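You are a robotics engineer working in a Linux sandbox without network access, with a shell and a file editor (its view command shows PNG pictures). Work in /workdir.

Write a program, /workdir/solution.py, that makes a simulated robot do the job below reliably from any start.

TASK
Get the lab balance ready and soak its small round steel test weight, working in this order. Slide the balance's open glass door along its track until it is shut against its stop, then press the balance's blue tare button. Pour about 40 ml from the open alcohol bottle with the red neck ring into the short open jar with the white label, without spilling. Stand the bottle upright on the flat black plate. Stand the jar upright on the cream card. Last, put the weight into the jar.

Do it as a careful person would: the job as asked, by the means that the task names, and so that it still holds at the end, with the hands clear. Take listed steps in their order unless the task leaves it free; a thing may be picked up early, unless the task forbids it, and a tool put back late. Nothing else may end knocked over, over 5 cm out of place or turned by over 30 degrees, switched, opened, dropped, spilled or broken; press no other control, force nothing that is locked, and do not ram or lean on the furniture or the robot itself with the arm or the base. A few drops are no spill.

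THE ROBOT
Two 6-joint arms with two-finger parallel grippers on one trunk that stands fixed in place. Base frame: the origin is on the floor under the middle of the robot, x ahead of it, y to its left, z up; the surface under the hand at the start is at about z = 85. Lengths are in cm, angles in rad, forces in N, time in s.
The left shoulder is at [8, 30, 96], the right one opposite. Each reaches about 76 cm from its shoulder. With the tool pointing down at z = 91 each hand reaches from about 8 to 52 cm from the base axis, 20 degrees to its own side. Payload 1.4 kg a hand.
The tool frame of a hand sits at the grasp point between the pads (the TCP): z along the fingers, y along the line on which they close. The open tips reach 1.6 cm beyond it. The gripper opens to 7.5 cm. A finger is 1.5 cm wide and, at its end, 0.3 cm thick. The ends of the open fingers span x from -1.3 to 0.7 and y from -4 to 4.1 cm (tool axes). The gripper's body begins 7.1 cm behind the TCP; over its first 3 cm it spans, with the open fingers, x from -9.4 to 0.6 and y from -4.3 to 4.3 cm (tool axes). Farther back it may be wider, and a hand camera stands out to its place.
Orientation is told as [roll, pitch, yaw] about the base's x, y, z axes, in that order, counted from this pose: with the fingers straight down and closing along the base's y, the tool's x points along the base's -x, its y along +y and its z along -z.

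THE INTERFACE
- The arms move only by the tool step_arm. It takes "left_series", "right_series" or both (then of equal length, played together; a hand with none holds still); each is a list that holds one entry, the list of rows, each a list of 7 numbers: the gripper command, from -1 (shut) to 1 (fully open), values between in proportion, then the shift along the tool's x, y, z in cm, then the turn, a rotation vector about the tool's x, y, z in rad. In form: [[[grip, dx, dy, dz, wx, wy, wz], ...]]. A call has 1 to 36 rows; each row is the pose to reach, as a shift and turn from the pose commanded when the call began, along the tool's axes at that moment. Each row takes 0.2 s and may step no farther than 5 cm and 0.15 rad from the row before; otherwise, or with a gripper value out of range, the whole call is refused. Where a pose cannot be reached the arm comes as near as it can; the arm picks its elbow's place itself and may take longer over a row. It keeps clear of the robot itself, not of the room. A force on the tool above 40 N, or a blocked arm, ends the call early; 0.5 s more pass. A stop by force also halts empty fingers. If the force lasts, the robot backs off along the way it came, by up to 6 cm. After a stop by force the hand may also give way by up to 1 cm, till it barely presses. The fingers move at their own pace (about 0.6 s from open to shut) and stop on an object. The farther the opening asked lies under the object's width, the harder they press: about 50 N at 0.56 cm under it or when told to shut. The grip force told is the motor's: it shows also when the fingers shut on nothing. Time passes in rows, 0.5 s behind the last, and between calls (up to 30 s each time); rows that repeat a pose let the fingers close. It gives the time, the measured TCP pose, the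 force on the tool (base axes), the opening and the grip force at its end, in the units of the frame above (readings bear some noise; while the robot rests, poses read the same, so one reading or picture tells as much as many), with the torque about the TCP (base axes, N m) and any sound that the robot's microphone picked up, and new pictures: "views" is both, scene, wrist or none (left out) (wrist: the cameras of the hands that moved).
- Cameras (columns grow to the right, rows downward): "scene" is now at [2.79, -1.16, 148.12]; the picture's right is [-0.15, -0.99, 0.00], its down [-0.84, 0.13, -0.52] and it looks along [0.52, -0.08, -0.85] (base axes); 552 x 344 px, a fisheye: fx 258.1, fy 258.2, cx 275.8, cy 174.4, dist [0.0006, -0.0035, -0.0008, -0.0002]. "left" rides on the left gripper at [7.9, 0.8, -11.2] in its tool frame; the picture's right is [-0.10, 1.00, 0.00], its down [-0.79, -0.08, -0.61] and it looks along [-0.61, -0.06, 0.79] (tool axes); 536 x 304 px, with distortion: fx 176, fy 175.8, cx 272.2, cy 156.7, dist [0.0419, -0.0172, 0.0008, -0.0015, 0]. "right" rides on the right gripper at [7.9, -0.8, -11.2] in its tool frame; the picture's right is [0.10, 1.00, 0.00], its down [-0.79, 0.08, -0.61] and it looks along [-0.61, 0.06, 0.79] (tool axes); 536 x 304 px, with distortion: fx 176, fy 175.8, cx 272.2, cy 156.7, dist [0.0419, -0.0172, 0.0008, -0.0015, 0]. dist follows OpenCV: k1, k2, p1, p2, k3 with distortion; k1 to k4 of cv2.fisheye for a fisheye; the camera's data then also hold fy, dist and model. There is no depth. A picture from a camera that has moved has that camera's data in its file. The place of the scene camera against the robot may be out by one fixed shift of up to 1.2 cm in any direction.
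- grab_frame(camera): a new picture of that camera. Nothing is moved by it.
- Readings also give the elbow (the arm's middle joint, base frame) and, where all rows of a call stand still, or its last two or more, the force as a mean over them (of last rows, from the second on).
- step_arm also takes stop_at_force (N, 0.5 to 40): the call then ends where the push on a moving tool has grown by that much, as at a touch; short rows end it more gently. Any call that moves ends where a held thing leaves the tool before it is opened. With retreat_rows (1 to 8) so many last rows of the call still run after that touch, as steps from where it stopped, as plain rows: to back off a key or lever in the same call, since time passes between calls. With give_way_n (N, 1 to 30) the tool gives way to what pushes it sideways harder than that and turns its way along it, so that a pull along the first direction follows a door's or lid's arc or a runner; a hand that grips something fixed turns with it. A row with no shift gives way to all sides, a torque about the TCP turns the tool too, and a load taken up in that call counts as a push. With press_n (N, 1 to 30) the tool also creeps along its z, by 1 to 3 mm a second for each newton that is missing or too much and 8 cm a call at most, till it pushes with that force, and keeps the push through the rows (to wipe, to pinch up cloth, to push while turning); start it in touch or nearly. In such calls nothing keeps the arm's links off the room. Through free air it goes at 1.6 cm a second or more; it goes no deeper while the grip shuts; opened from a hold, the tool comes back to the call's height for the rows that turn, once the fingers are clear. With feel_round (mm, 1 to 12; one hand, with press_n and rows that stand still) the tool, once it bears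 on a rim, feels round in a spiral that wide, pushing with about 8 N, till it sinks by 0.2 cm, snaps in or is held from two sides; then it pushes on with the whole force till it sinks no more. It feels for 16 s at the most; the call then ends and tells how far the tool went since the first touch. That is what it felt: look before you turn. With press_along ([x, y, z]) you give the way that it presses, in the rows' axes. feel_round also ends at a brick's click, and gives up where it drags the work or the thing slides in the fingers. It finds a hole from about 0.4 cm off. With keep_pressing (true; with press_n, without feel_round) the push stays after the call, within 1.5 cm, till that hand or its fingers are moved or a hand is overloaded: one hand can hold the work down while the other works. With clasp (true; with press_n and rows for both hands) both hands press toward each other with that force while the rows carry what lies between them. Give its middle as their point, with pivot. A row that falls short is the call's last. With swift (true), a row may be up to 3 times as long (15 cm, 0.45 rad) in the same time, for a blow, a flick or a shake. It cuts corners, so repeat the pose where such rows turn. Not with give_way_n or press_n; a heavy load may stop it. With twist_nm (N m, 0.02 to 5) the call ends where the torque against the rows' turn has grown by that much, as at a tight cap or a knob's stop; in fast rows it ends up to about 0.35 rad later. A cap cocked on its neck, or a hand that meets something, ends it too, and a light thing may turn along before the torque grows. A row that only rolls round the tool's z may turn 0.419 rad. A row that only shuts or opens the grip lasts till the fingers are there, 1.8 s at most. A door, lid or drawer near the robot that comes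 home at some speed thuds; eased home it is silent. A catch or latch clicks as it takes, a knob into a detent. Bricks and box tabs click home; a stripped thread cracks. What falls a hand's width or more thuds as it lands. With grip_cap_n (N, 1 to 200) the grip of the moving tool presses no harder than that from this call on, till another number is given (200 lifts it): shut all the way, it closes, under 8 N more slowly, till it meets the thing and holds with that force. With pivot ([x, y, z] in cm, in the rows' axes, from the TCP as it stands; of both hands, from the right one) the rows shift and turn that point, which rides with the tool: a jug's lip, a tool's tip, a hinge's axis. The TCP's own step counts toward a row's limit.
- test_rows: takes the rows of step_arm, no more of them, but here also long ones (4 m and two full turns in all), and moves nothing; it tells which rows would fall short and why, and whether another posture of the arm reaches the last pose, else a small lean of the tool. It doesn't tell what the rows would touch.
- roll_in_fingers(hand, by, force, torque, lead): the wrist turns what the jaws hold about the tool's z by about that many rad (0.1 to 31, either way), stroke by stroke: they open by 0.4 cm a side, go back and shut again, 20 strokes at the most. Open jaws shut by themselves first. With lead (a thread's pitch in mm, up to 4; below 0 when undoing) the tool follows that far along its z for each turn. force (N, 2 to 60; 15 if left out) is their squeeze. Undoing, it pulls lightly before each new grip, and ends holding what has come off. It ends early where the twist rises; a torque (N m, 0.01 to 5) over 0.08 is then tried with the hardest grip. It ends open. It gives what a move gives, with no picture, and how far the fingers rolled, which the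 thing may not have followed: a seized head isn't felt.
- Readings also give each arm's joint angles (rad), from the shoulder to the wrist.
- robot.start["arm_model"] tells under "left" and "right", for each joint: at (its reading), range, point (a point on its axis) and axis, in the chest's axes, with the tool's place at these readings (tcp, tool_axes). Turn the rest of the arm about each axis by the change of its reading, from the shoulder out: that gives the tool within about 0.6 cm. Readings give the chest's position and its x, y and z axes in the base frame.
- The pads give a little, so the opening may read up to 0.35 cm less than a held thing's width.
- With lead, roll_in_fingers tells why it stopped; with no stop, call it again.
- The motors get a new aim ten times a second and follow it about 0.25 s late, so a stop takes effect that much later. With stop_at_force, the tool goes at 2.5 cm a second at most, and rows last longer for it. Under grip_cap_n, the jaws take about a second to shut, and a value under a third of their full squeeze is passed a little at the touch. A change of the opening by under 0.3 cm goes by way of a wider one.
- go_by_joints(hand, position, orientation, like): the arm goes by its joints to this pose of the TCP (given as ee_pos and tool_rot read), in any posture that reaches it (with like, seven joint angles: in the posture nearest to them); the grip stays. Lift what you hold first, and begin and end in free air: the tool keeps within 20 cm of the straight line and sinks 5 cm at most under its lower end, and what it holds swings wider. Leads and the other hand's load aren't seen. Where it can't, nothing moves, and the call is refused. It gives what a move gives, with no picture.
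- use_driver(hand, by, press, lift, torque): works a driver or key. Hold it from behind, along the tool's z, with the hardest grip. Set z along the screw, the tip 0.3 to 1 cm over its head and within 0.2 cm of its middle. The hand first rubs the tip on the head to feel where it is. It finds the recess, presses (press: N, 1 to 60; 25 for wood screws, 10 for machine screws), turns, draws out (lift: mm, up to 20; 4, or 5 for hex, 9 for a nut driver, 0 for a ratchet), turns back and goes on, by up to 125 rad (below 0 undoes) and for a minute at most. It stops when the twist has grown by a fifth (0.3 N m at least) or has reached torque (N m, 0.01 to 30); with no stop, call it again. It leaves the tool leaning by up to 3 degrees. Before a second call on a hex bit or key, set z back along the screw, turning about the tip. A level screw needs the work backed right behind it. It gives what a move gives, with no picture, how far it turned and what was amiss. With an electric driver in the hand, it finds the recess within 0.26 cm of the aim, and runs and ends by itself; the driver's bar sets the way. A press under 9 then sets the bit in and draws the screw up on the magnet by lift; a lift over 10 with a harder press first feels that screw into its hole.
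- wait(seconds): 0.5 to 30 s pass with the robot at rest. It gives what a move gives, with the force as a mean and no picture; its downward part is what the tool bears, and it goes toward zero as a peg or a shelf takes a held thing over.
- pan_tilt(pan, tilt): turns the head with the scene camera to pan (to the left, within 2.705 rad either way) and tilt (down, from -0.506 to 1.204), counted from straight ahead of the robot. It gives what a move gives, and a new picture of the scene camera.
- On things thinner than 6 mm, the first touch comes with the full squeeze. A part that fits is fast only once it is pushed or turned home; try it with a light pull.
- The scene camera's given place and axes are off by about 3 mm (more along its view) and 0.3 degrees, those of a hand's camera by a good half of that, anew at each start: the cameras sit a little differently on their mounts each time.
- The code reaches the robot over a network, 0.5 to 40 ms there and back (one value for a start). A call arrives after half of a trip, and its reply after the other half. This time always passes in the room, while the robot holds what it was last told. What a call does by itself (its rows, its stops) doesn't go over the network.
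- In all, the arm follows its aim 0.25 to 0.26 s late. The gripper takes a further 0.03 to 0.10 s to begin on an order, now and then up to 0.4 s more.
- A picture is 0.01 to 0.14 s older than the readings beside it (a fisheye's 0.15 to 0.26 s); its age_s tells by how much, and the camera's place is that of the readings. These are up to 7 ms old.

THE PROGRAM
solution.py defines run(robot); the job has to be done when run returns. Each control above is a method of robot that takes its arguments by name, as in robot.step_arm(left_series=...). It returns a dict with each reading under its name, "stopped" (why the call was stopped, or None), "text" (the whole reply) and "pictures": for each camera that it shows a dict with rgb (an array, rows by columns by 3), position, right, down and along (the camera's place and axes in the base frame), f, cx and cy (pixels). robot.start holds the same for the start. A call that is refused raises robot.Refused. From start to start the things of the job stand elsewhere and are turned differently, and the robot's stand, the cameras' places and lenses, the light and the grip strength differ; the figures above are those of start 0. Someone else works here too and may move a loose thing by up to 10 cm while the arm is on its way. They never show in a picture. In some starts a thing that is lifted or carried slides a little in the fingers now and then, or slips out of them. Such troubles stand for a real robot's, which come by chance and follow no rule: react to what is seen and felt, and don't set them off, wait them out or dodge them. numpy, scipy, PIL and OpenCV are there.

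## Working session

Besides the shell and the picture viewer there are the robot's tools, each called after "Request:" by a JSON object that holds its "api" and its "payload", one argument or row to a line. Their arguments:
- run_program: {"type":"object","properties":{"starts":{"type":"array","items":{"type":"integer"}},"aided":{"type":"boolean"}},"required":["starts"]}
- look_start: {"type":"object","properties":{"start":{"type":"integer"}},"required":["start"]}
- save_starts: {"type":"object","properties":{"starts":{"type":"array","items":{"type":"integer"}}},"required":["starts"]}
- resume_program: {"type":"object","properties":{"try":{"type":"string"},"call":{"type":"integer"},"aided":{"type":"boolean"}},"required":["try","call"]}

Start 0 reads:
time: 0.0
left_ee_pos: [39.76, 29.88, 88.37]
left_tool_rot: [-0.002, 0.0, -0.01]
left_ft_force: [0.8, 0.4, 0.5]
left_moment: [0.01, -0.01, -0.03]
left_opening: 7.49
left_grip_force: 0.1
left_joint angles: [0.003, 0.469, 0.0, 1.628, 1.044, 1.569, -0.007]
left_elbow: [20.09, 29.79, 119.64]
right_ee_pos: [39.73, -30.06, 88.44]
right_tool_rot: [0.009, 0.0, 0.0]
right_ft_force: [-0.3, 0.4, -0.4]
right_moment: [0.02, 0.0, 0.0]
right_opening: 7.52
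right_grip_force: 0.0
right_joint angles: [-0.005, 0.468, 0.0, 1.628, 1.044, 1.562, -0.005]
right_elbow: [19.96, -30.06, 119.71]
chest position: [-0.0, 0.0, 96.03]
chest axes: [[1.0, 0.0, 0.0], [0.0, 1.0, 0.0], [0.0, 0.0, 1.0]]
head pan, tilt: [-0.155, 1.019]
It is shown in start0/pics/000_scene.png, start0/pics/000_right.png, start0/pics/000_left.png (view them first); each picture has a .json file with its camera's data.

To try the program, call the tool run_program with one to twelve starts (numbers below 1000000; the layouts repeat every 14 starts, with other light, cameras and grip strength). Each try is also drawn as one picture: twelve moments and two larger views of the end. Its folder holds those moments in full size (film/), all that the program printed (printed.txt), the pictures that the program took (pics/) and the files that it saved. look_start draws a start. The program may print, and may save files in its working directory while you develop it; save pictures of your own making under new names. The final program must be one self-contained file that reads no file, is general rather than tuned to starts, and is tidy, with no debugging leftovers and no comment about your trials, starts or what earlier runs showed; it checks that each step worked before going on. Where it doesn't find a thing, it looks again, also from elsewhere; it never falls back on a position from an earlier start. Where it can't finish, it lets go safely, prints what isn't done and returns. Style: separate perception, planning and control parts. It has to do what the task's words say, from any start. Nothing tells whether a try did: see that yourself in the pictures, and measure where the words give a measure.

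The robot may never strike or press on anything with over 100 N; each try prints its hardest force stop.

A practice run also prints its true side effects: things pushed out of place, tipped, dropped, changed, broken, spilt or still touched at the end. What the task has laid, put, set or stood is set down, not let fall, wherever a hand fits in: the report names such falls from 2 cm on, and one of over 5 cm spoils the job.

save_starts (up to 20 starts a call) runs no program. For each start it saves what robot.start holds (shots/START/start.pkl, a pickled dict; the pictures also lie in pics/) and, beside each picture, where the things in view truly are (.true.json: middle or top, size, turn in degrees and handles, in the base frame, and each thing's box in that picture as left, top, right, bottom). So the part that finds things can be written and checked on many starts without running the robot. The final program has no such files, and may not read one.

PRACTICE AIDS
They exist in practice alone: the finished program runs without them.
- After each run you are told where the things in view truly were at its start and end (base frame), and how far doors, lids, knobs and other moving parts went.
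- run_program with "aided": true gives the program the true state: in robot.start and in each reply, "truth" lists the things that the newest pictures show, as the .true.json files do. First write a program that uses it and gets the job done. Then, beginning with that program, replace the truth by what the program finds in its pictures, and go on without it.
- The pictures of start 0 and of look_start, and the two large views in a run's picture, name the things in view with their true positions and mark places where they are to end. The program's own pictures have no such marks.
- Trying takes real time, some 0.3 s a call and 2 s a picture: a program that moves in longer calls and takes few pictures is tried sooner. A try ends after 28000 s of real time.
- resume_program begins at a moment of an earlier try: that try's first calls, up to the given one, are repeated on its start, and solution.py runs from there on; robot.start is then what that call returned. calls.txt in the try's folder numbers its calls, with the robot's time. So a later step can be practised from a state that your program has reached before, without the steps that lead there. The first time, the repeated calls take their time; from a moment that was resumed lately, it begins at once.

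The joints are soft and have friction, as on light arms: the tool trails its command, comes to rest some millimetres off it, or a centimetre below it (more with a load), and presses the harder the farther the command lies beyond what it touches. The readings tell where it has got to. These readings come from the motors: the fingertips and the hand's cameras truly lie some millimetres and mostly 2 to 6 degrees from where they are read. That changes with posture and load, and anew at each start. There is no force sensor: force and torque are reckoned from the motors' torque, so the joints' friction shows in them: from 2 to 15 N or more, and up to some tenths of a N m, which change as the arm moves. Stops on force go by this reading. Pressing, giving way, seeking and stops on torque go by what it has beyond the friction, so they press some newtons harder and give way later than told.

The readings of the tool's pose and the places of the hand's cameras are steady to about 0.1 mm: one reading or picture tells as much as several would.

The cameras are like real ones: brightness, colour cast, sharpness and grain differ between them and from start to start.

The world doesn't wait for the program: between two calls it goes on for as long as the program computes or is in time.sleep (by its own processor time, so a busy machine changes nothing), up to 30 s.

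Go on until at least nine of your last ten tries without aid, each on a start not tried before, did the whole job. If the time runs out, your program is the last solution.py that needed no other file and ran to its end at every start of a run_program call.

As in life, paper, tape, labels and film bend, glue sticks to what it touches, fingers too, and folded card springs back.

```bash
cd /workdir; ls -laR . | head -50; cat start0/pics/*.json; nproc; free -g; python3 -V; pip list 2>/dev/null
```

```text
.:
total 16
drwxr-xr-x  4 agent agent 4096 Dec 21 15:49 .
drwxr-xr-x 22 root  root  4096 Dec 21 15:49 ..
drwxr-xr-x  2 agent agent 4096 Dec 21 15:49 pics
drwxr-xr-x  3 agent agent 4096 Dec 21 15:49 start0

./pics:
total 8
drwxr-xr-x 2 agent agent 4096 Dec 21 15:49 .
drwxr-xr-x 4 agent agent 4096 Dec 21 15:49 ..

./start0:
total 12
drwxr-xr-x 3 agent agent 4096 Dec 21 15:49 .
drwxr-xr-x 4 agent agent 4096 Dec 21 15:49 ..
drwxr-xr-x 2 agent agent 4096 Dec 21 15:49 pics

./start0/pics:
total 700
drwxr-xr-x 2 agent agent   4096 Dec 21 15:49 .
drwxr-xr-x 3 agent agent   4096 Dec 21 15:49 ..
-rw-r--r-- 1 agent agent    275 Jan  1  1970 000_left.json
-rw-r--r-- 1 agent agent 218504 Jan  1  1970 000_left.png
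-rw-r--r-- 1 agent agent    275 Jan  1  1970 000_right.json
-rw-r--r-- 1 agent agent 206424 Jan  1  1970 000_right.png
-rw-r--r-- 1 agent agent    271 Jan  1  1970 000_scene.json
-rw-r--r-- 1 agent agent 265916 Jan  1  1970 000_scene.png
{"position": [31.95, 30.8, 99.59], "right": [0.1072, 0.9942, -0.0016], "down": [0.7862, -0.0837, 0.6123], "along": [0.6086, -0.0669, -0.7907], "f": 176.0, "cx": 272.2, "cy": 156.7, "fy": 175.8, "dist": [0.0419, -0.0172, 0.0008, -0.0015, 0], "model": "radial", "age_s": 0.092}{"position": [31.88, -30.95, 99.59], "right": [-0.0981, 0.9952, 0.0084], "down": [0.7867, 0.0723, 0.6132], "along": [0.6096, 0.0667, -0.7899], "f": 176.0, "cx": 272.2, "cy": 156.7, "fy": 175.8, "dist": [0.0419, -0.0172, 0.0008, -0.0015, 0], "model": "radial", "age_s": 0.073}{"position": [2.79, -1.16, 148.12], "right": [-0.1547, -0.988, 0.0], "down": [-0.8411, 0.1317, -0.5245], "along": [0.5182, -0.0812, -0.8514], "f": 258.1, "cx": 275.8, "cy": 174.4, "fy": 258.2, "dist": [0.0006, -0.0035, -0.0008, -0.0002], "model": "fisheye", "age_s": 0.2}2
               total        used        free      shared  buff/cache   available
Mem:               3           0           3           0           0           3
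Swap:              0           0           0
Python 3.13.15
```

View /workdir/start0/pics/000_scene.png

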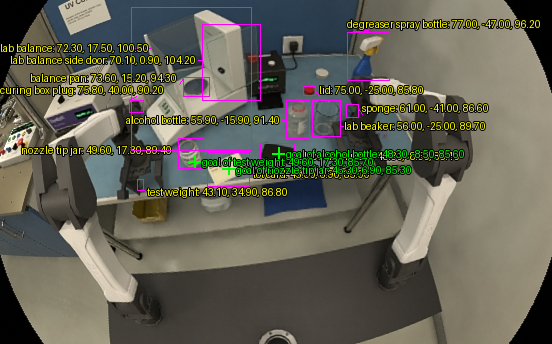

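View /workdir/start0/pics/000_right.png

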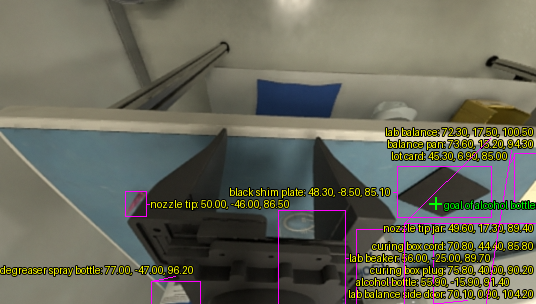

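View /workdir/start0/pics/000_left.png

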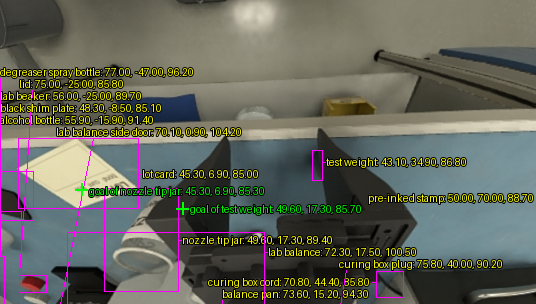

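Request:
{"api": "save_starts", "payload": {
  "starts": [0,1,2,3,4,5,6,7,8,9,10,11,12,13,14,15,16,17,18,19]
}}

```text
shots/0: start.pkl, pics/000_scene.true.json, pics/000_right.true.json, pics/000_left.true.json
shots/1: start.pkl, pics/000_scene.true.json, pics/000_right.true.json, pics/000_left.true.json
shots/2: start.pkl, pics/000_scene.true.json, pics/000_right.true.json, pics/000_left.true.json
shots/3: start.pkl, pics/000_scene.true.json, pics/000_right.true.json, pics/000_left.true.json
shots/4: start.pkl, pics/000_scene.true.json, pics/000_right.true.json, pics/000_left.true.json
shots/5: start.pkl, pics/000_scene.true.json, pics/000_right.true.json, pics/000_left.true.json
shots/6: start.pkl, pics/000_scene.true.json, pics/000_right.true.json, pics/000_left.true.json
shots/7: start.pkl, pics/000_scene.true.json, pics/000_right.true.json, pics/000_left.true.json
shots/8: start.pkl, pics/000_scene.true.json, pics/000_right.true.json, pics/000_left.true.json
shots/9: start.pkl, pics/000_scene.true.json, pics/000_right.true.json, pics/000_left.true.json
start 10: the simulator could not run this start; take another
shots/11: start.pkl, pics/000_scene.true.json, pics/000_right.true.json, pics/000_left.true.json
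shots/12: start.pkl, pics/000_scene.true.json, pics/000_right.true.json, pics/000_left.true.json
shots/13: start.pkl, pics/000_scene.true.json, pics/000_right.true.json, pics/000_left.true.json
shots/14: start.pkl, pics/000_scene.true.json, pics/000_right.true.json, pics/000_left.true.json
shots/15: start.pkl, pics/000_scene.true.json, pics/000_right.true.json, pics/000_left.true.json
shots/16: start.pkl, pics/000_scene.true.json, pics/000_right.true.json, pics/000_left.true.json
shots/17: start.pkl, pics/000_scene.true.json, pics/000_right.true.json, pics/000_left.true.json
shots/18: start.pkl, pics/000_scene.true.json, pics/000_right.true.json, pics/000_left.true.json
shots/19: start.pkl, pics/000_scene.true.json, pics/000_right.true.json, pics/000_left.true.json
```

Request:
{"api": "look_start", "payload": {
  "start": 1
}}

```text
time: 0.0
left_ee_pos: [39.86, 30.31, 88.5]
left_tool_rot: [0.007, -0.007, 0.002]
left_ft_force: [0.0, 0.4, -0.6]
left_moment: [0.04, 0.01, 0.01]
left_opening: 7.49
left_grip_force: 0.0
left_joint angles: [-0.005, 0.466, 0.0, 1.627, 1.042, 1.578, -0.003]
left_elbow: [19.85, 30.21, 119.41]
right_ee_pos: [39.6, -29.75, 88.4]
right_tool_rot: [0.007, 0.005, 0.009]
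right_ft_force: [-0.4, 0.2, 0.3]
right_moment: [0.06, 0.01, 0.05]
right_opening: 7.5
right_grip_force: 0.0
right_joint angles: [0.003, 0.469, 0.0, 1.628, 1.049, 1.564, -0.003]
right_elbow: [19.57, -29.88, 119.58]
chest position: [-0.0, -0.01, 96.0]
chest axes: [[1.0, 0.0, 0.0], [0.0, 1.0, 0.0], [0.0, 0.0, 1.0]]
head pan, tilt: [0.169, 0.974]
pictures: runs/002_start1/pics/000_scene.png, runs/002_start1/pics/000_right.png, runs/002_start1/pics/000_left.png
```

```bash
cd /workdir; ls -R shots/0 runs; cat shots/0/pics/000_scene.true.json; echo; python3 -c "
import pickle,pprint,numpy as np
s=pickle.load(open('shots/0/start.pkl','rb'))
for k,v in s.items():
    if k=='pictures':
        for c,p in v.items(): print(c,{a:(b if a!='rgb' else b.shape) for a,b in p.items()})
    else: print(k, v)
"; python3 -c "
import cv2,scipy,numpy,PIL;print(cv2.__version__,scipy.__version__,numpy.__version__,PIL.__version__)
import pkgutil;print([m.name for m in pkgutil.iter_modules() if 'site-packages' in str(m.module_finder)])"; which gcc g++ cc
```

```text
runs:
002_start1

runs/002_start1:
pics

runs/002_start1/pics:
000_left.json
000_left.png
000_right.json
000_right.png
000_scene.json
000_scene.png

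shots/0:
pics
start.pkl

shots/0/pics:
000_left.json
000_left.png
000_left.true.json
000_right.json
000_right.png
000_right.true.json
000_scene.json
000_scene.png
000_scene.true.json
{"time_s": 0.0, "things": [{"name": "lab balance side door", "centre": [70.1, 0.9, 104.2], "handles": [[65.9, 4.8, 104.7]], "moves": "slides", "axis": [0.5, -0.87, 0.0], "now": 10.8, "shut_open": [0.0, 10.8], "box": [202, 24, 260, 100]}, {"name": "alcohol bottle", "centre": [55.9, -15.9, 91.4], "size": [6.2, 6.2, 12.8], "yaw": 14.0, "tilt": 0, "foot_top_z": [85.0, 97.8], "box": [286, 100, 309, 138]}, {"name": "nozzle tip jar", "centre": [49.6, 17.3, 89.4], "size": [5.6, 5.6, 8.8], "yaw": -38.0, "tilt": 0, "foot_top_z": [85.0, 93.8], "box": [178, 138, 203, 168]}, {"name": "black shim plate", "centre": [48.3, -8.5, 85.1], "size": [9.2, 6.2, 0.3], "yaw": -114.0, "tilt": 0, "foot_top_z": [85.0, 85.3], "box": [260, 143, 294, 165]}, {"name": "lot card", "centre": [45.3, 6.9, 85.0], "size": [10.5, 7.4, 0.0], "yaw": -70.0, "tilt": 0, "foot_top_z": [85.0, 85.0], "box": [207, 152, 249, 186]}, {"name": "test weight", "centre": [43.1, 34.9, 86.8], "size": [2.4, 2.4, 3.6], "yaw": 108.0, "tilt": 0, "foot_top_z": [85.0, 88.6], "box": [137, 179, 143, 190]}, {"name": "lab beaker", "centre": [56.0, -25.0, 89.7], "size": [7.5, 7.1, 9.5], "yaw": -90.0, "tilt": 0, "foot_top_z": [85.0, 94.5], "box": [312, 100, 340, 136]}, {"name": "nozzle tip", "centre": [50.0, -46.0, 86.5], "size": [0.9, 0.9, 3.1], "yaw": -90.0, "tilt": 0, "foot_top_z": [85.0, 88.1]}, {"name": "sponge", "centre": [61.0, -41.0, 86.6], "corners": [[64.7, -44.9, 85.3], [63.2, -36.1, 85.3], [57.3, -37.1, 85.3], [58.8, -45.9, 86.7]], "top_z": 88.2, "box": [346, 104, 358, 117]}, {"name": "curing box cord", "centre": [70.8, 44.4, 85.8], "corners": [[74.8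, 40.1, 85.1], [72.5, 50.4, 87.1], [66.7, 45.7, 85.3], [69.2, 41.7, 85.7]], "top_z": 88.0}, {"name": "lid", "centre": [75.0, -25.0, 85.8], "size": [4.0, 4.0, 1.6], "yaw": -90.0, "tilt": 0, "foot_top_z": [85.0, 86.6], "box": [303, 86, 315, 95]}, {"name": "curing box plug", "centre": [75.8, 40.0, 90.2], "size": [3.6, 4.0, 4.3], "yaw": -90.0, "tilt": 89, "foot_top_z": [88.2, 92.3], "box": [129, 100, 143, 112]}, {"name": "balance pan", "centre": [73.6, 15.2, 94.3], "size": [9.0, 9.0, 1.6], "yaw": -150.0, "tilt": 0, "foot_top_z": [93.5, 95.1], "box": [183, 77, 209, 96]}, {"name": "lab balance", "centre": [72.3, 17.5, 100.5], "size": [21.0, 33.0, 31.0], "yaw": -150.0, "tilt": 0, "foot_top_z": [85.0, 116.0], "box": [131, 7, 251, 150]}, {"name": "degreaser spray bottle", "centre": [77.0, -47.0, 96.2], "size": [9.9, 5.2, 22.5], "yaw": 110.0, "tilt": 0, "foot_top_z": [85.0, 107.5], "box": [347, 32, 389, 80]}, {"name": "pre-inked stamp", "centre": [50.0, 70.0, 88.7], "size": [6.0, 2.9, 7.5], "yaw": -90.0, "tilt": 0, "foot_top_z": [85.0, 92.5]}]}
stopped None
text time: 0.0
left_ee_pos: [39.76, 29.88, 88.37]
left_tool_rot: [-0.002, 0.0, -0.01]
left_ft_force: [0.8, 0.4, 0.5]
left_moment: [0.01, -0.01, -0.03]
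left_opening: 7.49
left_grip_force: 0.1
left_joint angles: [0.003, 0.469, 0.0, 1.628, 1.044, 1.569, -0.007]
left_elbow: [20.09, 29.79, 119.64]
right_ee_pos: [39.73, -30.06, 88.44]
right_tool_rot: [0.009, 0.0, 0.0]
right_ft_force: [-0.3, 0.4, -0.4]
right_moment: [0.02, 0.0, 0.0]
right_opening: 7.52
right_grip_force: 0.0
right_joint angles: [-0.005, 0.468, 0.0, 1.628, 1.044, 1.562, -0.005]
right_elbow: [19.96, -30.06, 119.71]
chest position: [-0.0, 0.0, 96.03]
chest axes: [[1.0, 0.0, 0.0], [0.0, 1.0, 0.0], [0.0, 0.0, 1.0]]
head pan, tilt: [-0.155, 1.019]
time 0.0
left_ee_pos [39.76, 29.88, 88.37]
left_tool_rot [-0.002, 0.0, -0.01]
left_ft_force [0.8, 0.4, 0.5]
left_moment [0.01, -0.01, -0.03]
left_opening 7.49
left_grip_force 0.1
left_joint angles [0.003, 0.469, 0.0, 1.628, 1.044, 1.569, -0.007]
left_elbow [20.09, 29.79, 119.64]
right_ee_pos [39.73, -30.06, 88.44]
right_tool_rot [0.009, 0.0, 0.0]
right_ft_force [-0.3, 0.4, -0.4]
right_moment [0.02, 0.0, 0.0]
right_opening 7.52
right_grip_force 0.0
right_joint angles [-0.005, 0.468, 0.0, 1.628, 1.044, 1.562, -0.005]
right_elbow [19.96, -30.06, 119.71]
chest position [-0.0, 0.0, 96.03]
chest axes [[1.0, 0.0, 0.0], [0.0, 1.0, 0.0], [0.0, 0.0, 1.0]]
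head pan, tilt [-0.155, 1.019]
scene {'position': array([  2.79,  -1.16, 148.12]), 'right': array([-0.1547, -0.988 ,  0.    ]), 'down': array([-0.8411,  0.1317, -0.5245]), 'along': array([ 0.5182, -0.0812, -0.8514]), 'f': 258.1, 'cx': 275.8, 'cy': 174.4, 'fy': 258.2, 'dist': array([ 0.0006, -0.0035, -0.0008, -0.0002]), 'model': 'fisheye', 'age_s': 0.2, 'rgb': (344, 552, 3)}
right {'position': array([ 31.88, -30.95,  99.59]), 'right': array([-0.0981,  0.9952,  0.0084]), 'down': array([0.7867, 0.0723, 0.6132]), 'along': array([ 0.6096,  0.0667, -0.7899]), 'f': 176.0, 'cx': 272.2, 'cy': 156.7, 'fy': 175.8, 'dist': array([ 0.0419, -0.0172,  0.0008, -0.0015,  0.    ]), 'model': 'radial', 'age_s': 0.073, 'rgb': (304, 536, 3)}
left {'position': array([31.95, 30.8 , 99.59]), 'right': array([ 0.1072,  0.9942, -0.0016]), 'down': array([ 0.7862, -0.0837,  0.6123]), 'along': array([ 0.6086, -0.0669, -0.7907]), 'f': 176.0, 'cx': 272.2, 'cy': 156.7, 'fy': 175.8, 'dist': array([ 0.0419, -0.0172,  0.0008, -0.0015,  0.    ]), 'model': 'radial', 'age_s': 0.092, 'rgb': (304, 536, 3)}
arm_model {'left': {'at': [0.00419, 0.46984, 0.0, 1.62769, 1.04371, 1.56992, -0.00646], 'range': [[-2.58309, 3.01942], [-1.53589, 2.05949], [0.0, 0.0], [0.03491, 3.05433], [-1.53589, 1.53589], [0.03491, 3.10669], [-2.05949, 2.05949]], 'point': [[6.0, 30.0, -4.09], [8.0, 29.99, 0.0], [8.0, 29.99, 0.0], [19.95, 29.94, 23.54], [44.15, 29.84, 16.41], [48.1, 29.82, 9.01], [44.15, 29.84, 5.48]], 'axis': [[0.0, 0.0, -1.0], [0.0042, 1.0, 0.0], [0.0, 0.0, 0.0], [0.0042, 1.0, 0.0], [0.0042, 1.0, 0.0], [1.0, -0.0042, 0.0004], [-0.0004, 0.0009, 1.0]], 'slides': [False, False, False, False, False, False, False], 'tcp': [39.76, 29.87, -7.62], 'tool_axes': [[-0.9999, 0.0107, -0.0004], [0.0107, 0.9999, -0.0009], [0.0004, -0.0009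, -1.0]]}, 'right': {'at': [-0.00593, 0.4681, 0.0, 1.62822, 1.04458, 1.56172, -0.00524], 'range': [[-2.58309, 3.01942], [-1.53589, 2.05949], [0.0, 0.0], [0.03491, 3.05433], [-1.53589, 1.53589], [0.03491, 3.10669], [-2.05949, 2.05949]], 'point': [[6.0, -30.0, -4.09], [8.0, -30.01, 0.0], [8.0, -30.01, 0.0], [19.91, -30.08, 23.56], [44.11, -30.22, 16.46], [48.07, -30.25, 9.06], [44.12, -30.19, 5.53]], 'axis': [[0.0, 0.0, 1.0], [0.0059, 1.0, 0.0], [0.0, 0.0, 0.0], [0.0059, 1.0, 0.0], [0.0059, 1.0, 0.0], [-1.0, 0.0059, -0.0008], [0.0008, 0.0092, -1.0]], 'slides': [False, False, False, False, False, False, False], 'tcp': [39.73, -30.07, -7.57], 'tool_axes': [[-1.0, 0.0006, -0.0008], [0.0006, 1.0, 0.0091], [0.0008, 0.0092, -1.0]]}}
4.12.0 1.16.1 2.3.5 12.3.0
['OpenGL', 'PIL', 'absl', 'etils', 'fsspec', 'glfw', 'importlib_resources', 'mujoco', 'numpy', 'scipy', 'typing_extensions', 'zipp']which: no gcc in (/usr/local/sbin:/usr/local/bin:/usr/sbin:/usr/bin:/sbin:/bin)
which: no g++ in (/usr/local/sbin:/usr/local/bin:/usr/sbin:/usr/bin:/sbin:/bin)
which: no cc in (/usr/local/sbin:/usr/local/bin:/usr/sbin:/usr/bin:/sbin:/bin)
```

View /workdir/runs/002_start1/pics/000_scene.png

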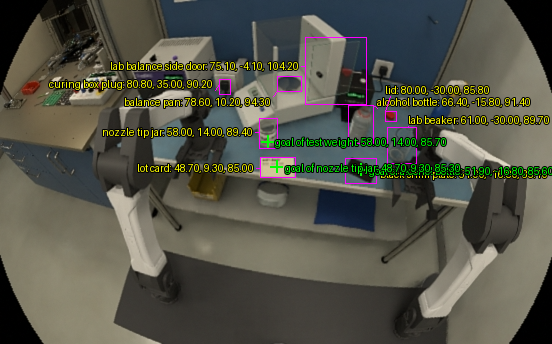

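```bash
cd /workdir; cat > tab.py <<'E'
import json,glob,pickle,os
for s in range(20):
    if not os.path.exists(f'shots/{s}'): continue
    T={}
    for c in ['scene','left','right']:
        for t in json.load(open(f'shots/{s}/pics/000_{c}.true.json'))['things']: T.setdefault(t['name'],t)
    st=pickle.load(open(f'shots/{s}/start.pkl','rb'))
    print('START',s,st['head pan, tilt'])
    for n,t in T.items():
        if n in('lab balance side door',): print('   door',t['centre'],t['handles'],t['axis'],t['now'],t['shut_open'])
        elif n in ('alcohol bottle','nozzle tip jar','black shim plate','lot card','test weight','lab balance','lab beaker'): print('  ',n,t['centre'],t['size'],t['yaw'])
    print('    others', [(n,t['centre']) for n,t in T.items() if n not in ('lab balance side door','alcohol bottle','nozzle tip jar','black shim plate','lot card','test weight','lab balance','lab beaker','balance pan','curing box cord','curing box plug','pre-inked stamp','degreaser spray bottle','lid','sponge')])
E
python3 tab.py
python3 -c "
import cv2
for s in [0,1,2,3]:
    im=cv2.imread(f'shots/{s}/pics/000_scene.png')
    cv2.imwrite(f'/tmp/s{s}.png',cv2.resize(im[0:230,90:460],None,fx=4,fy=4,interpolation=cv2.INTER_CUBIC))
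"
```

```text
START 0 [-0.155, 1.019]
   door [70.1, 0.9, 104.2] [[65.9, 4.8, 104.7]] [0.5, -0.87, 0.0] 10.8 [0.0, 10.8]
   alcohol bottle [55.9, -15.9, 91.4] [6.2, 6.2, 12.8] 14.0
   nozzle tip jar [49.6, 17.3, 89.4] [5.6, 5.6, 8.8] -38.0
   black shim plate [48.3, -8.5, 85.1] [9.2, 6.2, 0.3] -114.0
   lot card [45.3, 6.9, 85.0] [10.5, 7.4, 0.0] -70.0
   test weight [43.1, 34.9, 86.8] [2.4, 2.4, 3.6] 108.0
   lab beaker [56.0, -25.0, 89.7] [7.5, 7.1, 9.5] -90.0
   lab balance [72.3, 17.5, 100.5] [21.0, 33.0, 31.0] -150.0
    others [('nozzle tip', [50.0, -46.0, 86.5])]
START 1 [0.169, 0.974]
   door [75.1, -4.1, 104.2] [[70.9, -0.2, 104.7]] [0.5, -0.87, 0.0] 10.8 [0.0, 10.8]
   alcohol bottle [66.4, -15.8, 91.4] [6.2, 6.2, 12.8] 99.0
   nozzle tip jar [58.0, 14.0, 89.4] [5.6, 5.6, 8.8] -90.0
   black shim plate [51.9, -16.8, 85.1] [9.2, 6.2, 0.3] -112.0
   lot card [48.7, 9.3, 85.0] [10.5, 7.4, 0.0] -80.0
   test weight [50.7, 29.8, 86.8] [2.4, 2.4, 3.6] -45.0
   lab beaker [61.0, -30.0, 89.7] [7.5, 7.1, 9.5] -90.0
    others [('nozzle tip', [55.0, -48.0, 86.5])]
START 2 [-0.005, 0.621]
   door [75.1, -9.1, 104.2] [[70.9, -5.2, 104.7]] [0.5, -0.87, 0.0] 10.8 [0.0, 10.8]
   alcohol bottle [66.1, -24.0, 91.4] [6.2, 6.2, 12.8] -95.0
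   nozzle tip jar [51.5, 14.0, 89.4] [5.6, 5.6, 8.8] -101.0
   black shim plate [56.1, -25.7, 85.1] [9.2, 6.2, 0.3] -171.0
   lot card [50.4, -4.1, 85.0] [10.5, 7.4, 0.0] 5.0
   test weight [53.5, 26.1, 86.8] [2.4, 2.4, 3.6] -176.0
   lab beaker [61.0, -35.0, 89.7] [7.5, 7.1, 9.5] -90.0
    others [('lab balance tare button', [67.4, 12.6, 91.1]), ('nozzle tip', [55.0, -50.0, 86.5])]
START 3 [0.12, 0.52]
   door [70.1, 0.9, 104.2] [[65.9, 4.8, 104.7]] [0.5, -0.87, 0.0] 10.8 [0.0, 10.8]
   alcohol bottle [48.9, -6.6, 91.4] [6.2, 6.2, 12.8] 63.0
   nozzle tip jar [45.5, 17.4, 89.4] [5.6, 5.6, 8.8] -99.0
   black shim plate [45.4, -20.8, 85.1] [9.2, 6.2, 0.3] -138.0
   lot card [45.1, 5.7, 85.0] [10.5, 7.4, 0.0] 50.0
   test weight [43.7, 37.2, 86.8] [2.4, 2.4, 3.6] -104.0
   lab beaker [56.0, -25.0, 89.7] [7.5, 7.1, 9.5] -90.0
   lab balance [72.3, 17.5, 100.5] [21.0, 33.0, 31.0] -150.0
    others [('nozzle tip', [50.0, -43.0, 86.5])]
START 4 [0.103, 0.965]
   door [75.1, 5.9, 104.2] [[70.9, 9.8, 104.7]] [0.5, -0.87, 0.0] 10.8 [0.0, 10.8]
   alcohol bottle [63.8, -10.8, 91.4] [6.2, 6.2, 12.8] -30.0
   nozzle tip jar [50.5, 32.3, 89.4] [5.6, 5.6, 8.8] -52.0
   black shim plate [56.5, -4.2, 85.1] [9.2, 6.2, 0.3] -155.0
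   lot card [50.4, 7.2, 85.0] [10.5, 7.4, 0.0] 175.0
   lab beaker [61.0, -20.0, 89.7] [7.5, 7.1, 9.5] -90.0
    others [('nozzle tip', [55.0, -32.0, 86.5])]
START 5 [0.375, 1.154]
   door [75.1, -4.1, 104.2] [[70.9, -0.2, 104.7]] [0.5, -0.87, 0.0] 10.8 [0.0, 10.8]
   alcohol bottle [66.3, -16.6, 91.4] [6.2, 6.2, 12.8] 157.0
   nozzle tip jar [53.7, 11.8, 89.4] [5.6, 5.6, 8.8] 158.0
   black shim plate [56.2, -20.2, 85.1] [9.2, 6.2, 0.3] 154.0
   lot card [55.0, 2.0, 85.0] [10.5, 7.4, 0.0] -90.0
   test weight [49.4, 26.0, 86.8] [2.4, 2.4, 3.6] 64.0
   lab beaker [61.0, -30.0, 89.7] [7.5, 7.1, 9.5] -90.0
    others [('lab balance tare button', [67.4, 17.6, 91.1]), ('nozzle tip', [55.0, -48.0, 86.5])]
START 6 [-0.037, 0.958]
   door [75.1, -4.1, 104.2] [[70.9, -0.2, 104.7]] [0.5, -0.87, 0.0] 10.8 [0.0, 10.8]
   alcohol bottle [60.1, -12.3, 91.4] [6.2, 6.2, 12.8] -18.0
   nozzle tip jar [53.1, 12.0, 89.4] [5.6, 5.6, 8.8] 67.0
   black shim plate [56.8, -17.3, 85.1] [9.2, 6.2, 0.3] 157.0
   lot card [49.4, 1.6, 85.0] [10.5, 7.4, 0.0] 78.0
   test weight [55.4, 29.5, 86.8] [2.4, 2.4, 3.6] -42.0
   lab beaker [61.0, -30.0, 89.7] [7.5, 7.1, 9.5] -90.0
    others [('lab balance tare button', [67.4, 17.6, 91.1]), ('nozzle tip', [55.0, -48.0, 86.5])]
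START 7 [-0.412, 0.459]
   door [75.1, -14.1, 104.2] [[70.9, -10.2, 104.7]] [0.5, -0.87, 0.0] 10.8 [0.0, 10.8]
   alcohol bottle [59.5, -27.9, 91.4] [6.2, 6.2, 12.8] 87.0
   nozzle tip jar [48.1, 3.0, 89.4] [5.6, 5.6, 8.8] -170.0
   black shim plate [50.1, -29.6, 85.1] [9.2, 6.2, 0.3] 47.0
   lot card [51.3, -14.5, 85.0] [10.5, 7.4, 0.0] -106.0
   test weight [51.2, 16.9, 86.8] [2.4, 2.4, 3.6] 105.0
   lab beaker [61.0, -40.0, 89.7] [7.5, 7.1, 9.5] -90.0
    others [('lab balance tare button', [67.4, 7.6, 91.1]), ('nozzle tip', [55.0, -52.0, 86.5])]
START 8 [0.431, 0.822]
   door [75.1, 0.9, 104.2] [[70.9, 4.8, 104.7]] [0.5, -0.87, 0.0] 10.8 [0.0, 10.8]
   alcohol bottle [65.8, -11.1, 91.4] [6.2, 6.2, 12.8] -122.0
   nozzle tip jar [53.9, 18.6, 89.4] [5.6, 5.6, 8.8] -47.0
   black shim plate [50.7, -13.8, 85.1] [9.2, 6.2, 0.3] -32.0
   lot card [50.1, 7.3, 85.0] [10.5, 7.4, 0.0] -157.0
   lab beaker [61.0, -25.0, 89.7] [7.5, 7.1, 9.5] -90.0
   lab balance [77.3, 17.5, 100.5] [21.0, 33.0, 31.0] -150.0
    others [('nozzle tip', [55.0, -46.0, 86.5])]
START 9 [0.431, 0.665]
   door [70.1, 0.9, 104.2] [[65.9, 4.8, 104.7]] [0.5, -0.87, 0.0] 10.8 [0.0, 10.8]
   alcohol bottle [60.2, -9.1, 91.4] [6.2, 6.2, 12.8] -13.0
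   nozzle tip jar [50.3, 20.7, 89.4] [5.6, 5.6, 8.8] 7.0
   black shim plate [58.7, -3.0, 85.1] [9.2, 6.2, 0.3] -155.0
   lot card [45.7, 9.3, 85.0] [10.5, 7.4, 0.0] -4.0
   test weight [50.8, 32.0, 86.8] [2.4, 2.4, 3.6] -88.0
   lab beaker [56.0, -25.0, 89.7] [7.5, 7.1, 9.5] -90.0
   lab balance [72.3, 17.5, 100.5] [21.0, 33.0, 31.0] -150.0
    others [('nozzle tip', [50.0, -43.0, 86.5])]
START 11 [0.255, 0.658]
   door [75.1, 5.9, 104.2] [[70.9, 9.8, 104.7]] [0.5, -0.87, 0.0] 10.8 [0.0, 10.8]
   alcohol bottle [66.1, -10.3, 91.4] [6.2, 6.2, 12.8] 131.0
   nozzle tip jar [51.0, 25.3, 89.4] [5.6, 5.6, 8.8] 151.0
   black shim plate [49.0, -12.5, 85.1] [9.2, 6.2, 0.3] -36.0
   lot card [52.2, 9.5, 85.0] [10.5, 7.4, 0.0] 175.0
   test weight [50.8, 46.0, 86.8] [2.4, 2.4, 3.6] 51.0
   lab beaker [61.0, -20.0, 89.7] [7.5, 7.1, 9.5] -90.0
    others [('nozzle tip', [55.0, -32.0, 86.5])]
START 12 [0.129, 0.689]
   door [80.1, -9.1, 104.2] [[75.9, -5.2, 104.7]] [0.5, -0.87, 0.0] 10.8 [0.0, 10.8]
   alcohol bottle [71.2, -21.9, 91.4] [6.2, 6.2, 12.8] 10.0
   nozzle tip jar [55.4, 14.3, 89.4] [5.6, 5.6, 8.8] -89.0
   black shim plate [57.9, -22.6, 85.1] [9.2, 6.2, 0.3] 172.0
   lot card [58.4, -2.8, 85.0] [10.5, 7.4, 0.0] -107.0
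   test weight [61.5, 26.0, 86.8] [2.4, 2.4, 3.6] 177.0
   lab beaker [66.0, -35.0, 89.7] [7.5, 7.1, 9.5] -90.0
    others [('lab balance tare button', [72.4, 12.6, 91.1]), ('nozzle tip', [60.0, -50.0, 86.5])]
START 13 [-0.721, 0.948]
   door [57.3, -56.0, 104.2] [[57.1, -50.3, 104.7]] [-0.26, -0.97, 0.0] 10.8 [0.0, 10.8]
   alcohol bottle [43.6, -53.7, 91.4] [6.2, 6.2, 12.8] -134.0
   nozzle tip jar [53.8, -30.8, 89.4] [5.6, 5.6, 8.8] 108.0
   black shim plate [32.3, -49.3, 85.1] [9.2, 6.2, 0.3] 0.0
   lot card [40.2, -39.8, 85.0] [10.5, 7.4, 0.0] 173.0
   test weight [63.4, -10.3, 86.8] [2.4, 2.4, 3.6] -179.0
   lab beaker [29.0, -64.3, 89.7] [7.5, 7.1, 9.5] -135.0
   lab balance [70.5, -45.8, 100.5] [21.0, 33.0, 31.0] 165.0
    others []
START 14 [0.216, 1.108]
   door [70.1, 0.9, 104.2] [[65.9, 4.8, 104.7]] [0.5, -0.87, 0.0] 10.8 [0.0, 10.8]
   alcohol bottle [55.9, -15.9, 91.4] [6.2, 6.2, 12.8] 14.0
   nozzle tip jar [49.6, 17.3, 89.4] [5.6, 5.6, 8.8] -38.0
   black shim plate [48.3, -8.5, 85.1] [9.2, 6.2, 0.3] -114.0
   lot card [45.3, 6.9, 85.0] [10.5, 7.4, 0.0] -70.0
   test weight [43.1, 34.9, 86.8] [2.4, 2.4, 3.6] 108.0
   lab beaker [56.0, -25.0, 89.7] [7.5, 7.1, 9.5] -90.0
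   lab balance [72.3, 17.5, 100.5] [21.0, 33.0, 31.0] -150.0
    others [('nozzle tip', [50.0, -46.0, 86.5])]
START 15 [-0.148, 0.674]
   door [75.1, -4.1, 104.2] [[70.9, -0.2, 104.7]] [0.5, -0.87, 0.0] 10.8 [0.0, 10.8]
   alcohol bottle [66.4, -15.8, 91.4] [6.2, 6.2, 12.8] 99.0
   nozzle tip jar [58.0, 14.0, 89.4] [5.6, 5.6, 8.8] -90.0
   black shim plate [51.9, -16.8, 85.1] [9.2, 6.2, 0.3] -112.0
   lot card [48.7, 9.3, 85.0] [10.5, 7.4, 0.0] -80.0
   test weight [50.7, 29.8, 86.8] [2.4, 2.4, 3.6] -45.0
   lab beaker [61.0, -30.0, 89.7] [7.5, 7.1, 9.5] -90.0
    others [('nozzle tip', [55.0, -48.0, 86.5])]
START 16 [-0.428, 0.71]
   door [75.1, -9.1, 104.2] [[70.9, -5.2, 104.7]] [0.5, -0.87, 0.0] 10.8 [0.0, 10.8]
   alcohol bottle [66.1, -24.0, 91.4] [6.2, 6.2, 12.8] -95.0
   nozzle tip jar [51.5, 14.0, 89.4] [5.6, 5.6, 8.8] -101.0
   black shim plate [56.1, -25.7, 85.1] [9.2, 6.2, 0.3] -171.0
   lot card [50.4, -4.1, 85.0] [10.5, 7.4, 0.0] 5.0
   test weight [53.5, 26.1, 86.8] [2.4, 2.4, 3.6] -176.0
   lab beaker [61.0, -35.0, 89.7] [7.5, 7.1, 9.5] -90.0
    others [('lab balance tare button', [67.4, 12.6, 91.1]), ('nozzle tip', [55.0, -50.0, 86.5])]
START 17 [0.086, 0.684]
   door [70.1, 0.9, 104.2] [[65.9, 4.8, 104.7]] [0.5, -0.87, 0.0] 10.8 [0.0, 10.8]
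   alcohol bottle [48.9, -6.6, 91.4] [6.2, 6.2, 12.8] 63.0
   nozzle tip jar [45.5, 17.4, 89.4] [5.6, 5.6, 8.8] -99.0
   black shim plate [45.4, -20.8, 85.1] [9.2, 6.2, 0.3] -138.0
   lot card [45.1, 5.7, 85.0] [10.5, 7.4, 0.0] 50.0
   test weight [43.7, 37.2, 86.8] [2.4, 2.4, 3.6] -104.0
   lab beaker [56.0, -25.0, 89.7] [7.5, 7.1, 9.5] -90.0
   lab balance [72.3, 17.5, 100.5] [21.0, 33.0, 31.0] -150.0
    others [('nozzle tip', [50.0, -46.0, 86.5])]
START 18 [0.51, 0.634]
   door [75.1, 5.9, 104.2] [[70.9, 9.8, 104.7]] [0.5, -0.87, 0.0] 10.8 [0.0, 10.8]
   alcohol bottle [63.8, -10.8, 91.4] [6.2, 6.2, 12.8] -30.0
   nozzle tip jar [50.5, 32.3, 89.4] [5.6, 5.6, 8.8] -52.0
   black shim plate [56.5, -4.2, 85.1] [9.2, 6.2, 0.3] -155.0
   lot card [50.4, 7.2, 85.0] [10.5, 7.4, 0.0] 175.0
   lab beaker [61.0, -20.0, 89.7] [7.5, 7.1, 9.5] -90.0
    others [('nozzle tip', [55.0, -32.0, 86.5])]
START 19 [0.07, 0.593]
   door [75.1, -4.1, 104.2] [[70.9, -0.2, 104.7]] [0.5, -0.87, 0.0] 10.8 [0.0, 10.8]
   alcohol bottle [66.3, -16.6, 91.4] [6.2, 6.2, 12.8] 157.0
   nozzle tip jar [53.7, 11.8, 89.4] [5.6, 5.6, 8.8] 158.0
   black shim plate [56.2, -20.2, 85.1] [9.2, 6.2, 0.3] 154.0
   lot card [55.0, 2.0, 85.0] [10.5, 7.4, 0.0] -90.0
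   test weight [49.4, 26.0, 86.8] [2.4, 2.4, 3.6] 64.0
   lab beaker [61.0, -30.0, 89.7] [7.5, 7.1, 9.5] -90.0
    others [('lab balance tare button', [67.4, 17.6, 91.1]), ('nozzle tip', [55.0, -48.0, 86.5])]
```

View /tmp/s0.png

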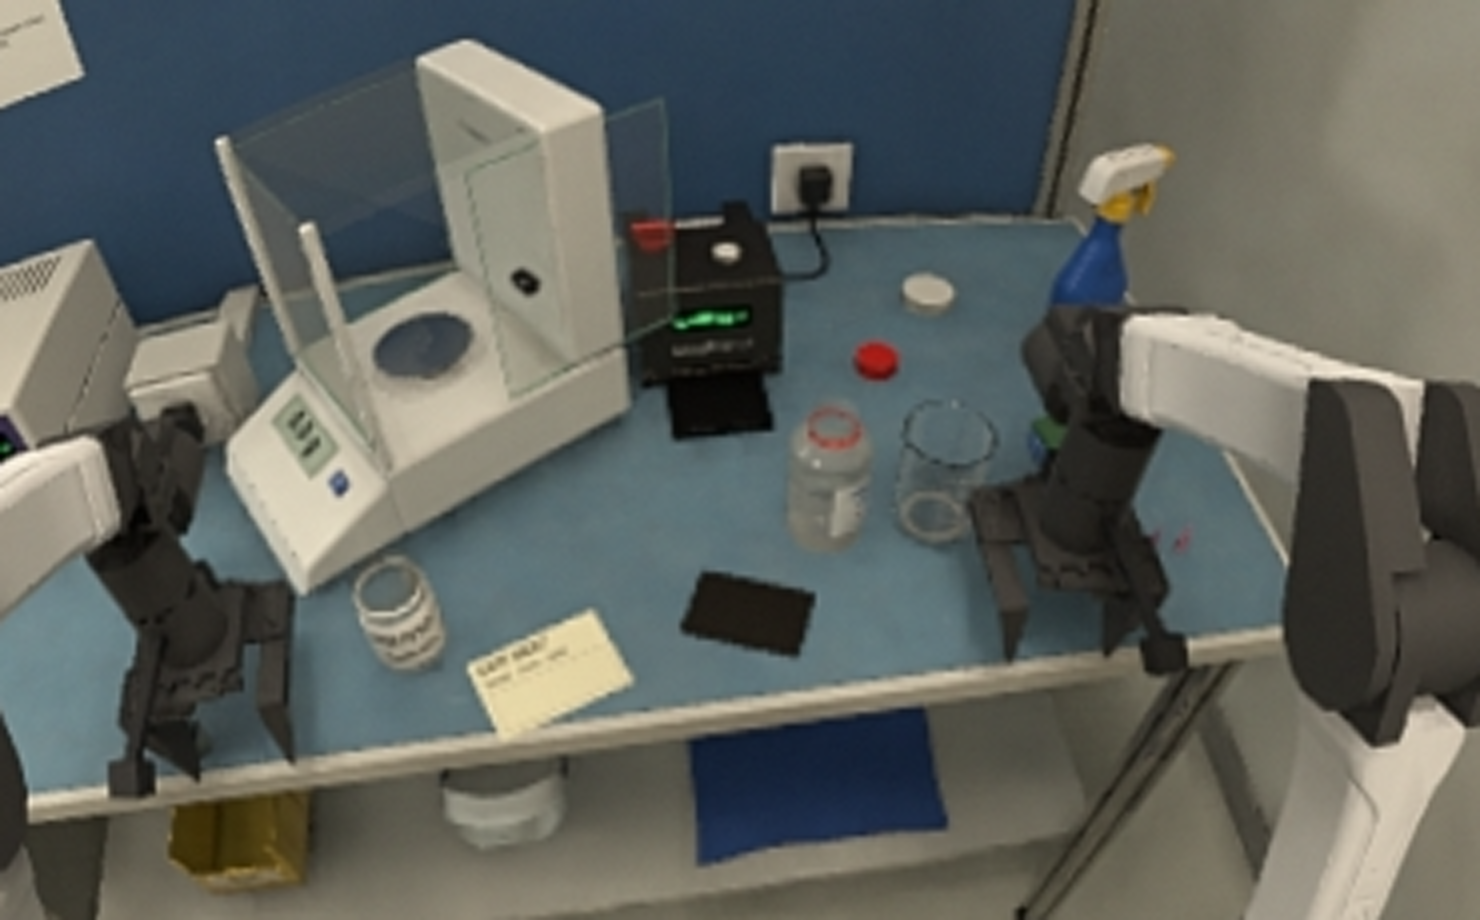

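View /tmp/s1.png

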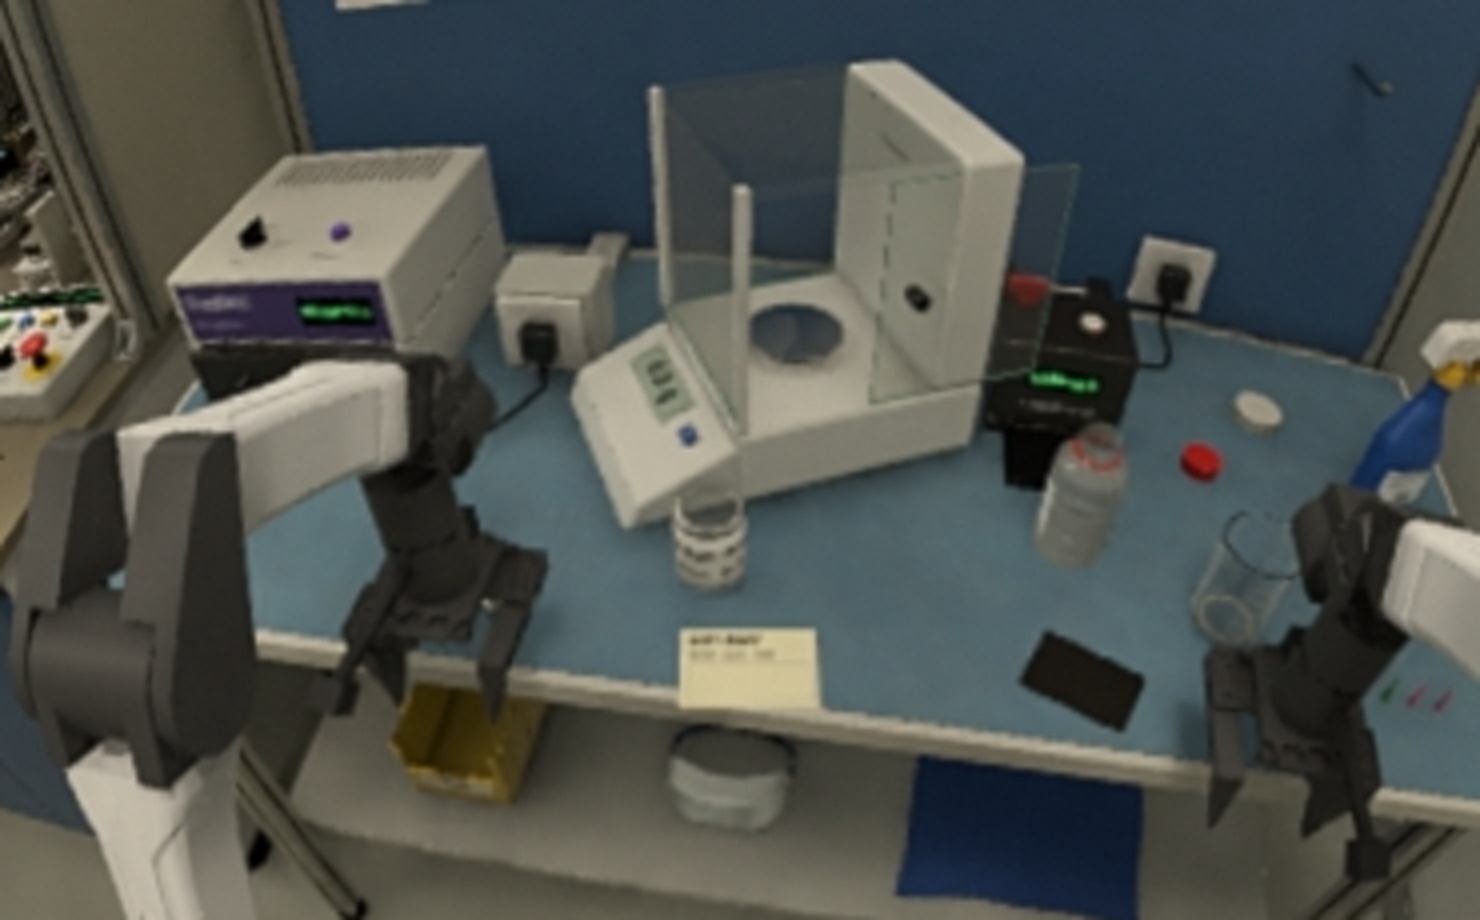

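```bash
cd /workdir; python3 -c "
import cv2,numpy as np
im=cv2.imread(f'shots/13/pics/000_scene.png')
cv2.imwrite(f'/tmp/s13.png',cv2.resize(im,None,fx=2.7,fy=2.7,interpolation=cv2.INTER_CUBIC))
ims=[cv2.imread(f'shots/{s}/pics/000_scene.png') for s in [2,3,4,5,6,7,8,9,11,12,16,18]]
cv2.imwrite('/tmp/m.png',np.vstack([np.hstack(ims[i*3:i*3+3]) for i in range(4)]))
"; cat shots/13/pics/000_scene.true.json; cat shots/2/pics/000_left.true.json
```

```text
{"time_s": 0.0, "things": [{"name": "lab balance side door", "centre": [57.3, -56.0, 104.2], "handles": [[57.1, -50.3, 104.7]], "moves": "slides", "axis": [-0.26, -0.97, 0.0], "now": 10.8, "shut_open": [0.0, 10.8], "box": [255, 37, 304, 81]}, {"name": "alcohol bottle", "centre": [43.6, -53.7, 91.4], "size": [6.2, 6.2, 12.8], "yaw": -134.0, "tilt": 0, "foot_top_z": [85.0, 97.8]}, {"name": "nozzle tip jar", "centre": [53.8, -30.8, 89.4], "size": [5.6, 5.6, 8.8], "yaw": 108.0, "tilt": 0, "foot_top_z": [85.0, 93.8], "box": [218, 126, 235, 155]}, {"name": "black shim plate", "centre": [32.3, -49.3, 85.1], "size": [9.2, 6.2, 0.3], "yaw": 0.0, "tilt": 0, "foot_top_z": [85.0, 85.3]}, {"name": "lot card", "centre": [40.2, -39.8, 85.0], "size": [10.5, 7.4, 0.0], "yaw": 173.0, "tilt": 0, "foot_top_z": [85.0, 85.0], "box": [267, 145, 295, 174]}, {"name": "test weight", "centre": [63.4, -10.3, 86.8], "size": [2.4, 2.4, 3.6], "yaw": -179.0, "tilt": 0, "foot_top_z": [85.0, 88.6], "box": [160, 157, 169, 168]}, {"name": "balance pan", "centre": [69.8, -48.3, 94.3], "size": [9.0, 9.0, 1.6], "yaw": 165.0, "tilt": 0, "foot_top_z": [93.5, 95.1], "box": [229, 78, 249, 86]}, {"name": "lab beaker", "centre": [29.0, -64.3, 89.7], "size": [7.5, 7.1, 9.5], "yaw": -135.0, "tilt": 0, "foot_top_z": [85.0, 94.5], "box": [341, 115, 368, 149]}, {"name":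 "lab balance", "centre": [70.5, -45.8, 100.5], "size": [21.0, 33.0, 31.0], "yaw": 165.0, "tilt": 0, "foot_top_z": [85.0, 116.0], "box": [190, 18, 290, 136]}]}{"time_s": 0.0, "things": [{"name": "lab balance side door", "centre": [75.1, -9.1, 104.2], "handles": [[70.9, -5.2, 104.7]], "moves": "slides", "axis": [0.5, -0.87, 0.0], "now": 10.8, "shut_open": [0.0, 10.8], "box": [55, 322, 114, 369]}, {"name": "lab balance tare button", "centre": [67.4, 12.6, 91.1], "handles": [[67.4, 12.6, 91.2]], "moves": "slides", "axis": [0.19, -0.33, -0.93], "now": -0.0, "shut_open": [0.0, 0.2], "box": [180, 294, 196, 303]}, {"name": "alcohol bottle", "centre": [66.1, -24.0, 91.4], "size": [6.2, 6.2, 12.8], "yaw": -95.0, "tilt": 0, "foot_top_z": [85.0, 97.8], "box": [-33, 246, 52, 352]}, {"name": "nozzle tip jar", "centre": [51.5, 14.0, 89.4], "size": [5.6, 5.6, 8.8], "yaw": -101.0, "tilt": 0, "foot_top_z": [85.0, 93.8], "box": [104, 201, 177, 293]}, {"name": "black shim plate", "centre": [56.1, -25.7, 85.1], "size": [9.2, 6.2, 0.3], "yaw": -171.0, "tilt": 0, "foot_top_z": [85.0, 85.3], "box": [-40, 218, 10, 255]}, {"name": "lot card", "centre": [50.4, -4.1, 85.0], "size": [10.5, 7.4, 0.0], "yaw": 5.0, "tilt": 0, "foot_top_z": [85.0, 85.0], "box": [-10, 188, 96, 237]}, {"name": "test weight", "centre": [53.5, 26.1, 86.8], "size": [2.4, 2.4, 3.6], "yaw": -176.0, "tilt": 0, "foot_top_z": [85.0, 88.6], "box": [246, 209, 265, 236]}, {"name": "lab beaker", "centre": [61.0, -35.0, 89.7], "size": [7.5, 7.1, 9.5], "yaw": -90.0, "tilt": 0, "foot_top_z": [85.0, 94.5], "box": [-35, 234, 1, 313]}, {"name": "nozzle tip", "centre": [55.0, -50.0, 86.5], "size": [0.9, 0.9, 3.1], "yaw": -90.0, "tilt": 0, "foot_top_z": [85.0, 88.1]}, {"name": "nozzle tip", "centre": [55.0, -53.0, 86.5], "size": [0.9, 0.9,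 3.1], "yaw": -90.0, "tilt": 0, "foot_top_z": [85.0, 88.1]}, {"name": "nozzle tip", "centre": [55.0, -56.0, 86.5], "size": [0.9, 0.9, 3.1], "yaw": -90.0, "tilt": 0, "foot_top_z": [85.0, 88.1]}, {"name": "sponge", "centre": [66.0, -51.0, 86.6], "corners": [[69.7, -54.9, 85.3], [68.2, -46.1, 85.3], [62.3, -47.1, 85.3], [63.8, -55.9, 86.7]], "top_z": 88.2}, {"name": "pre-inked stamp", "centre": [55.0, 60.0, 88.7], "size": [6.0, 2.9, 7.5], "yaw": -90.0, "tilt": 0, "foot_top_z": [85.0, 92.5], "box": [479, 195, 570, 267]}, {"name": "curing box cord", "centre": [75.8, 34.4, 85.8], "corners": [[79.8, 30.1, 85.1], [77.5, 40.4, 87.1], [71.7, 35.7, 85.3], [74.2, 31.7, 85.7]], "top_z": 88.0}, {"name": "curing box plug", "centre": [80.8, 30.0, 90.2], "size": [3.6, 4.0, 4.3], "yaw": -90.0, "tilt": 89, "foot_top_z": [88.2, 92.3]}, {"name": "lid", "centre": [80.0, -35.0, 85.8], "size": [4.0, 4.0, 1.6], "yaw": -90.0, "tilt": 0, "foot_top_z": [85.0, 86.6], "box": [28, 285, 51, 298]}]}
```

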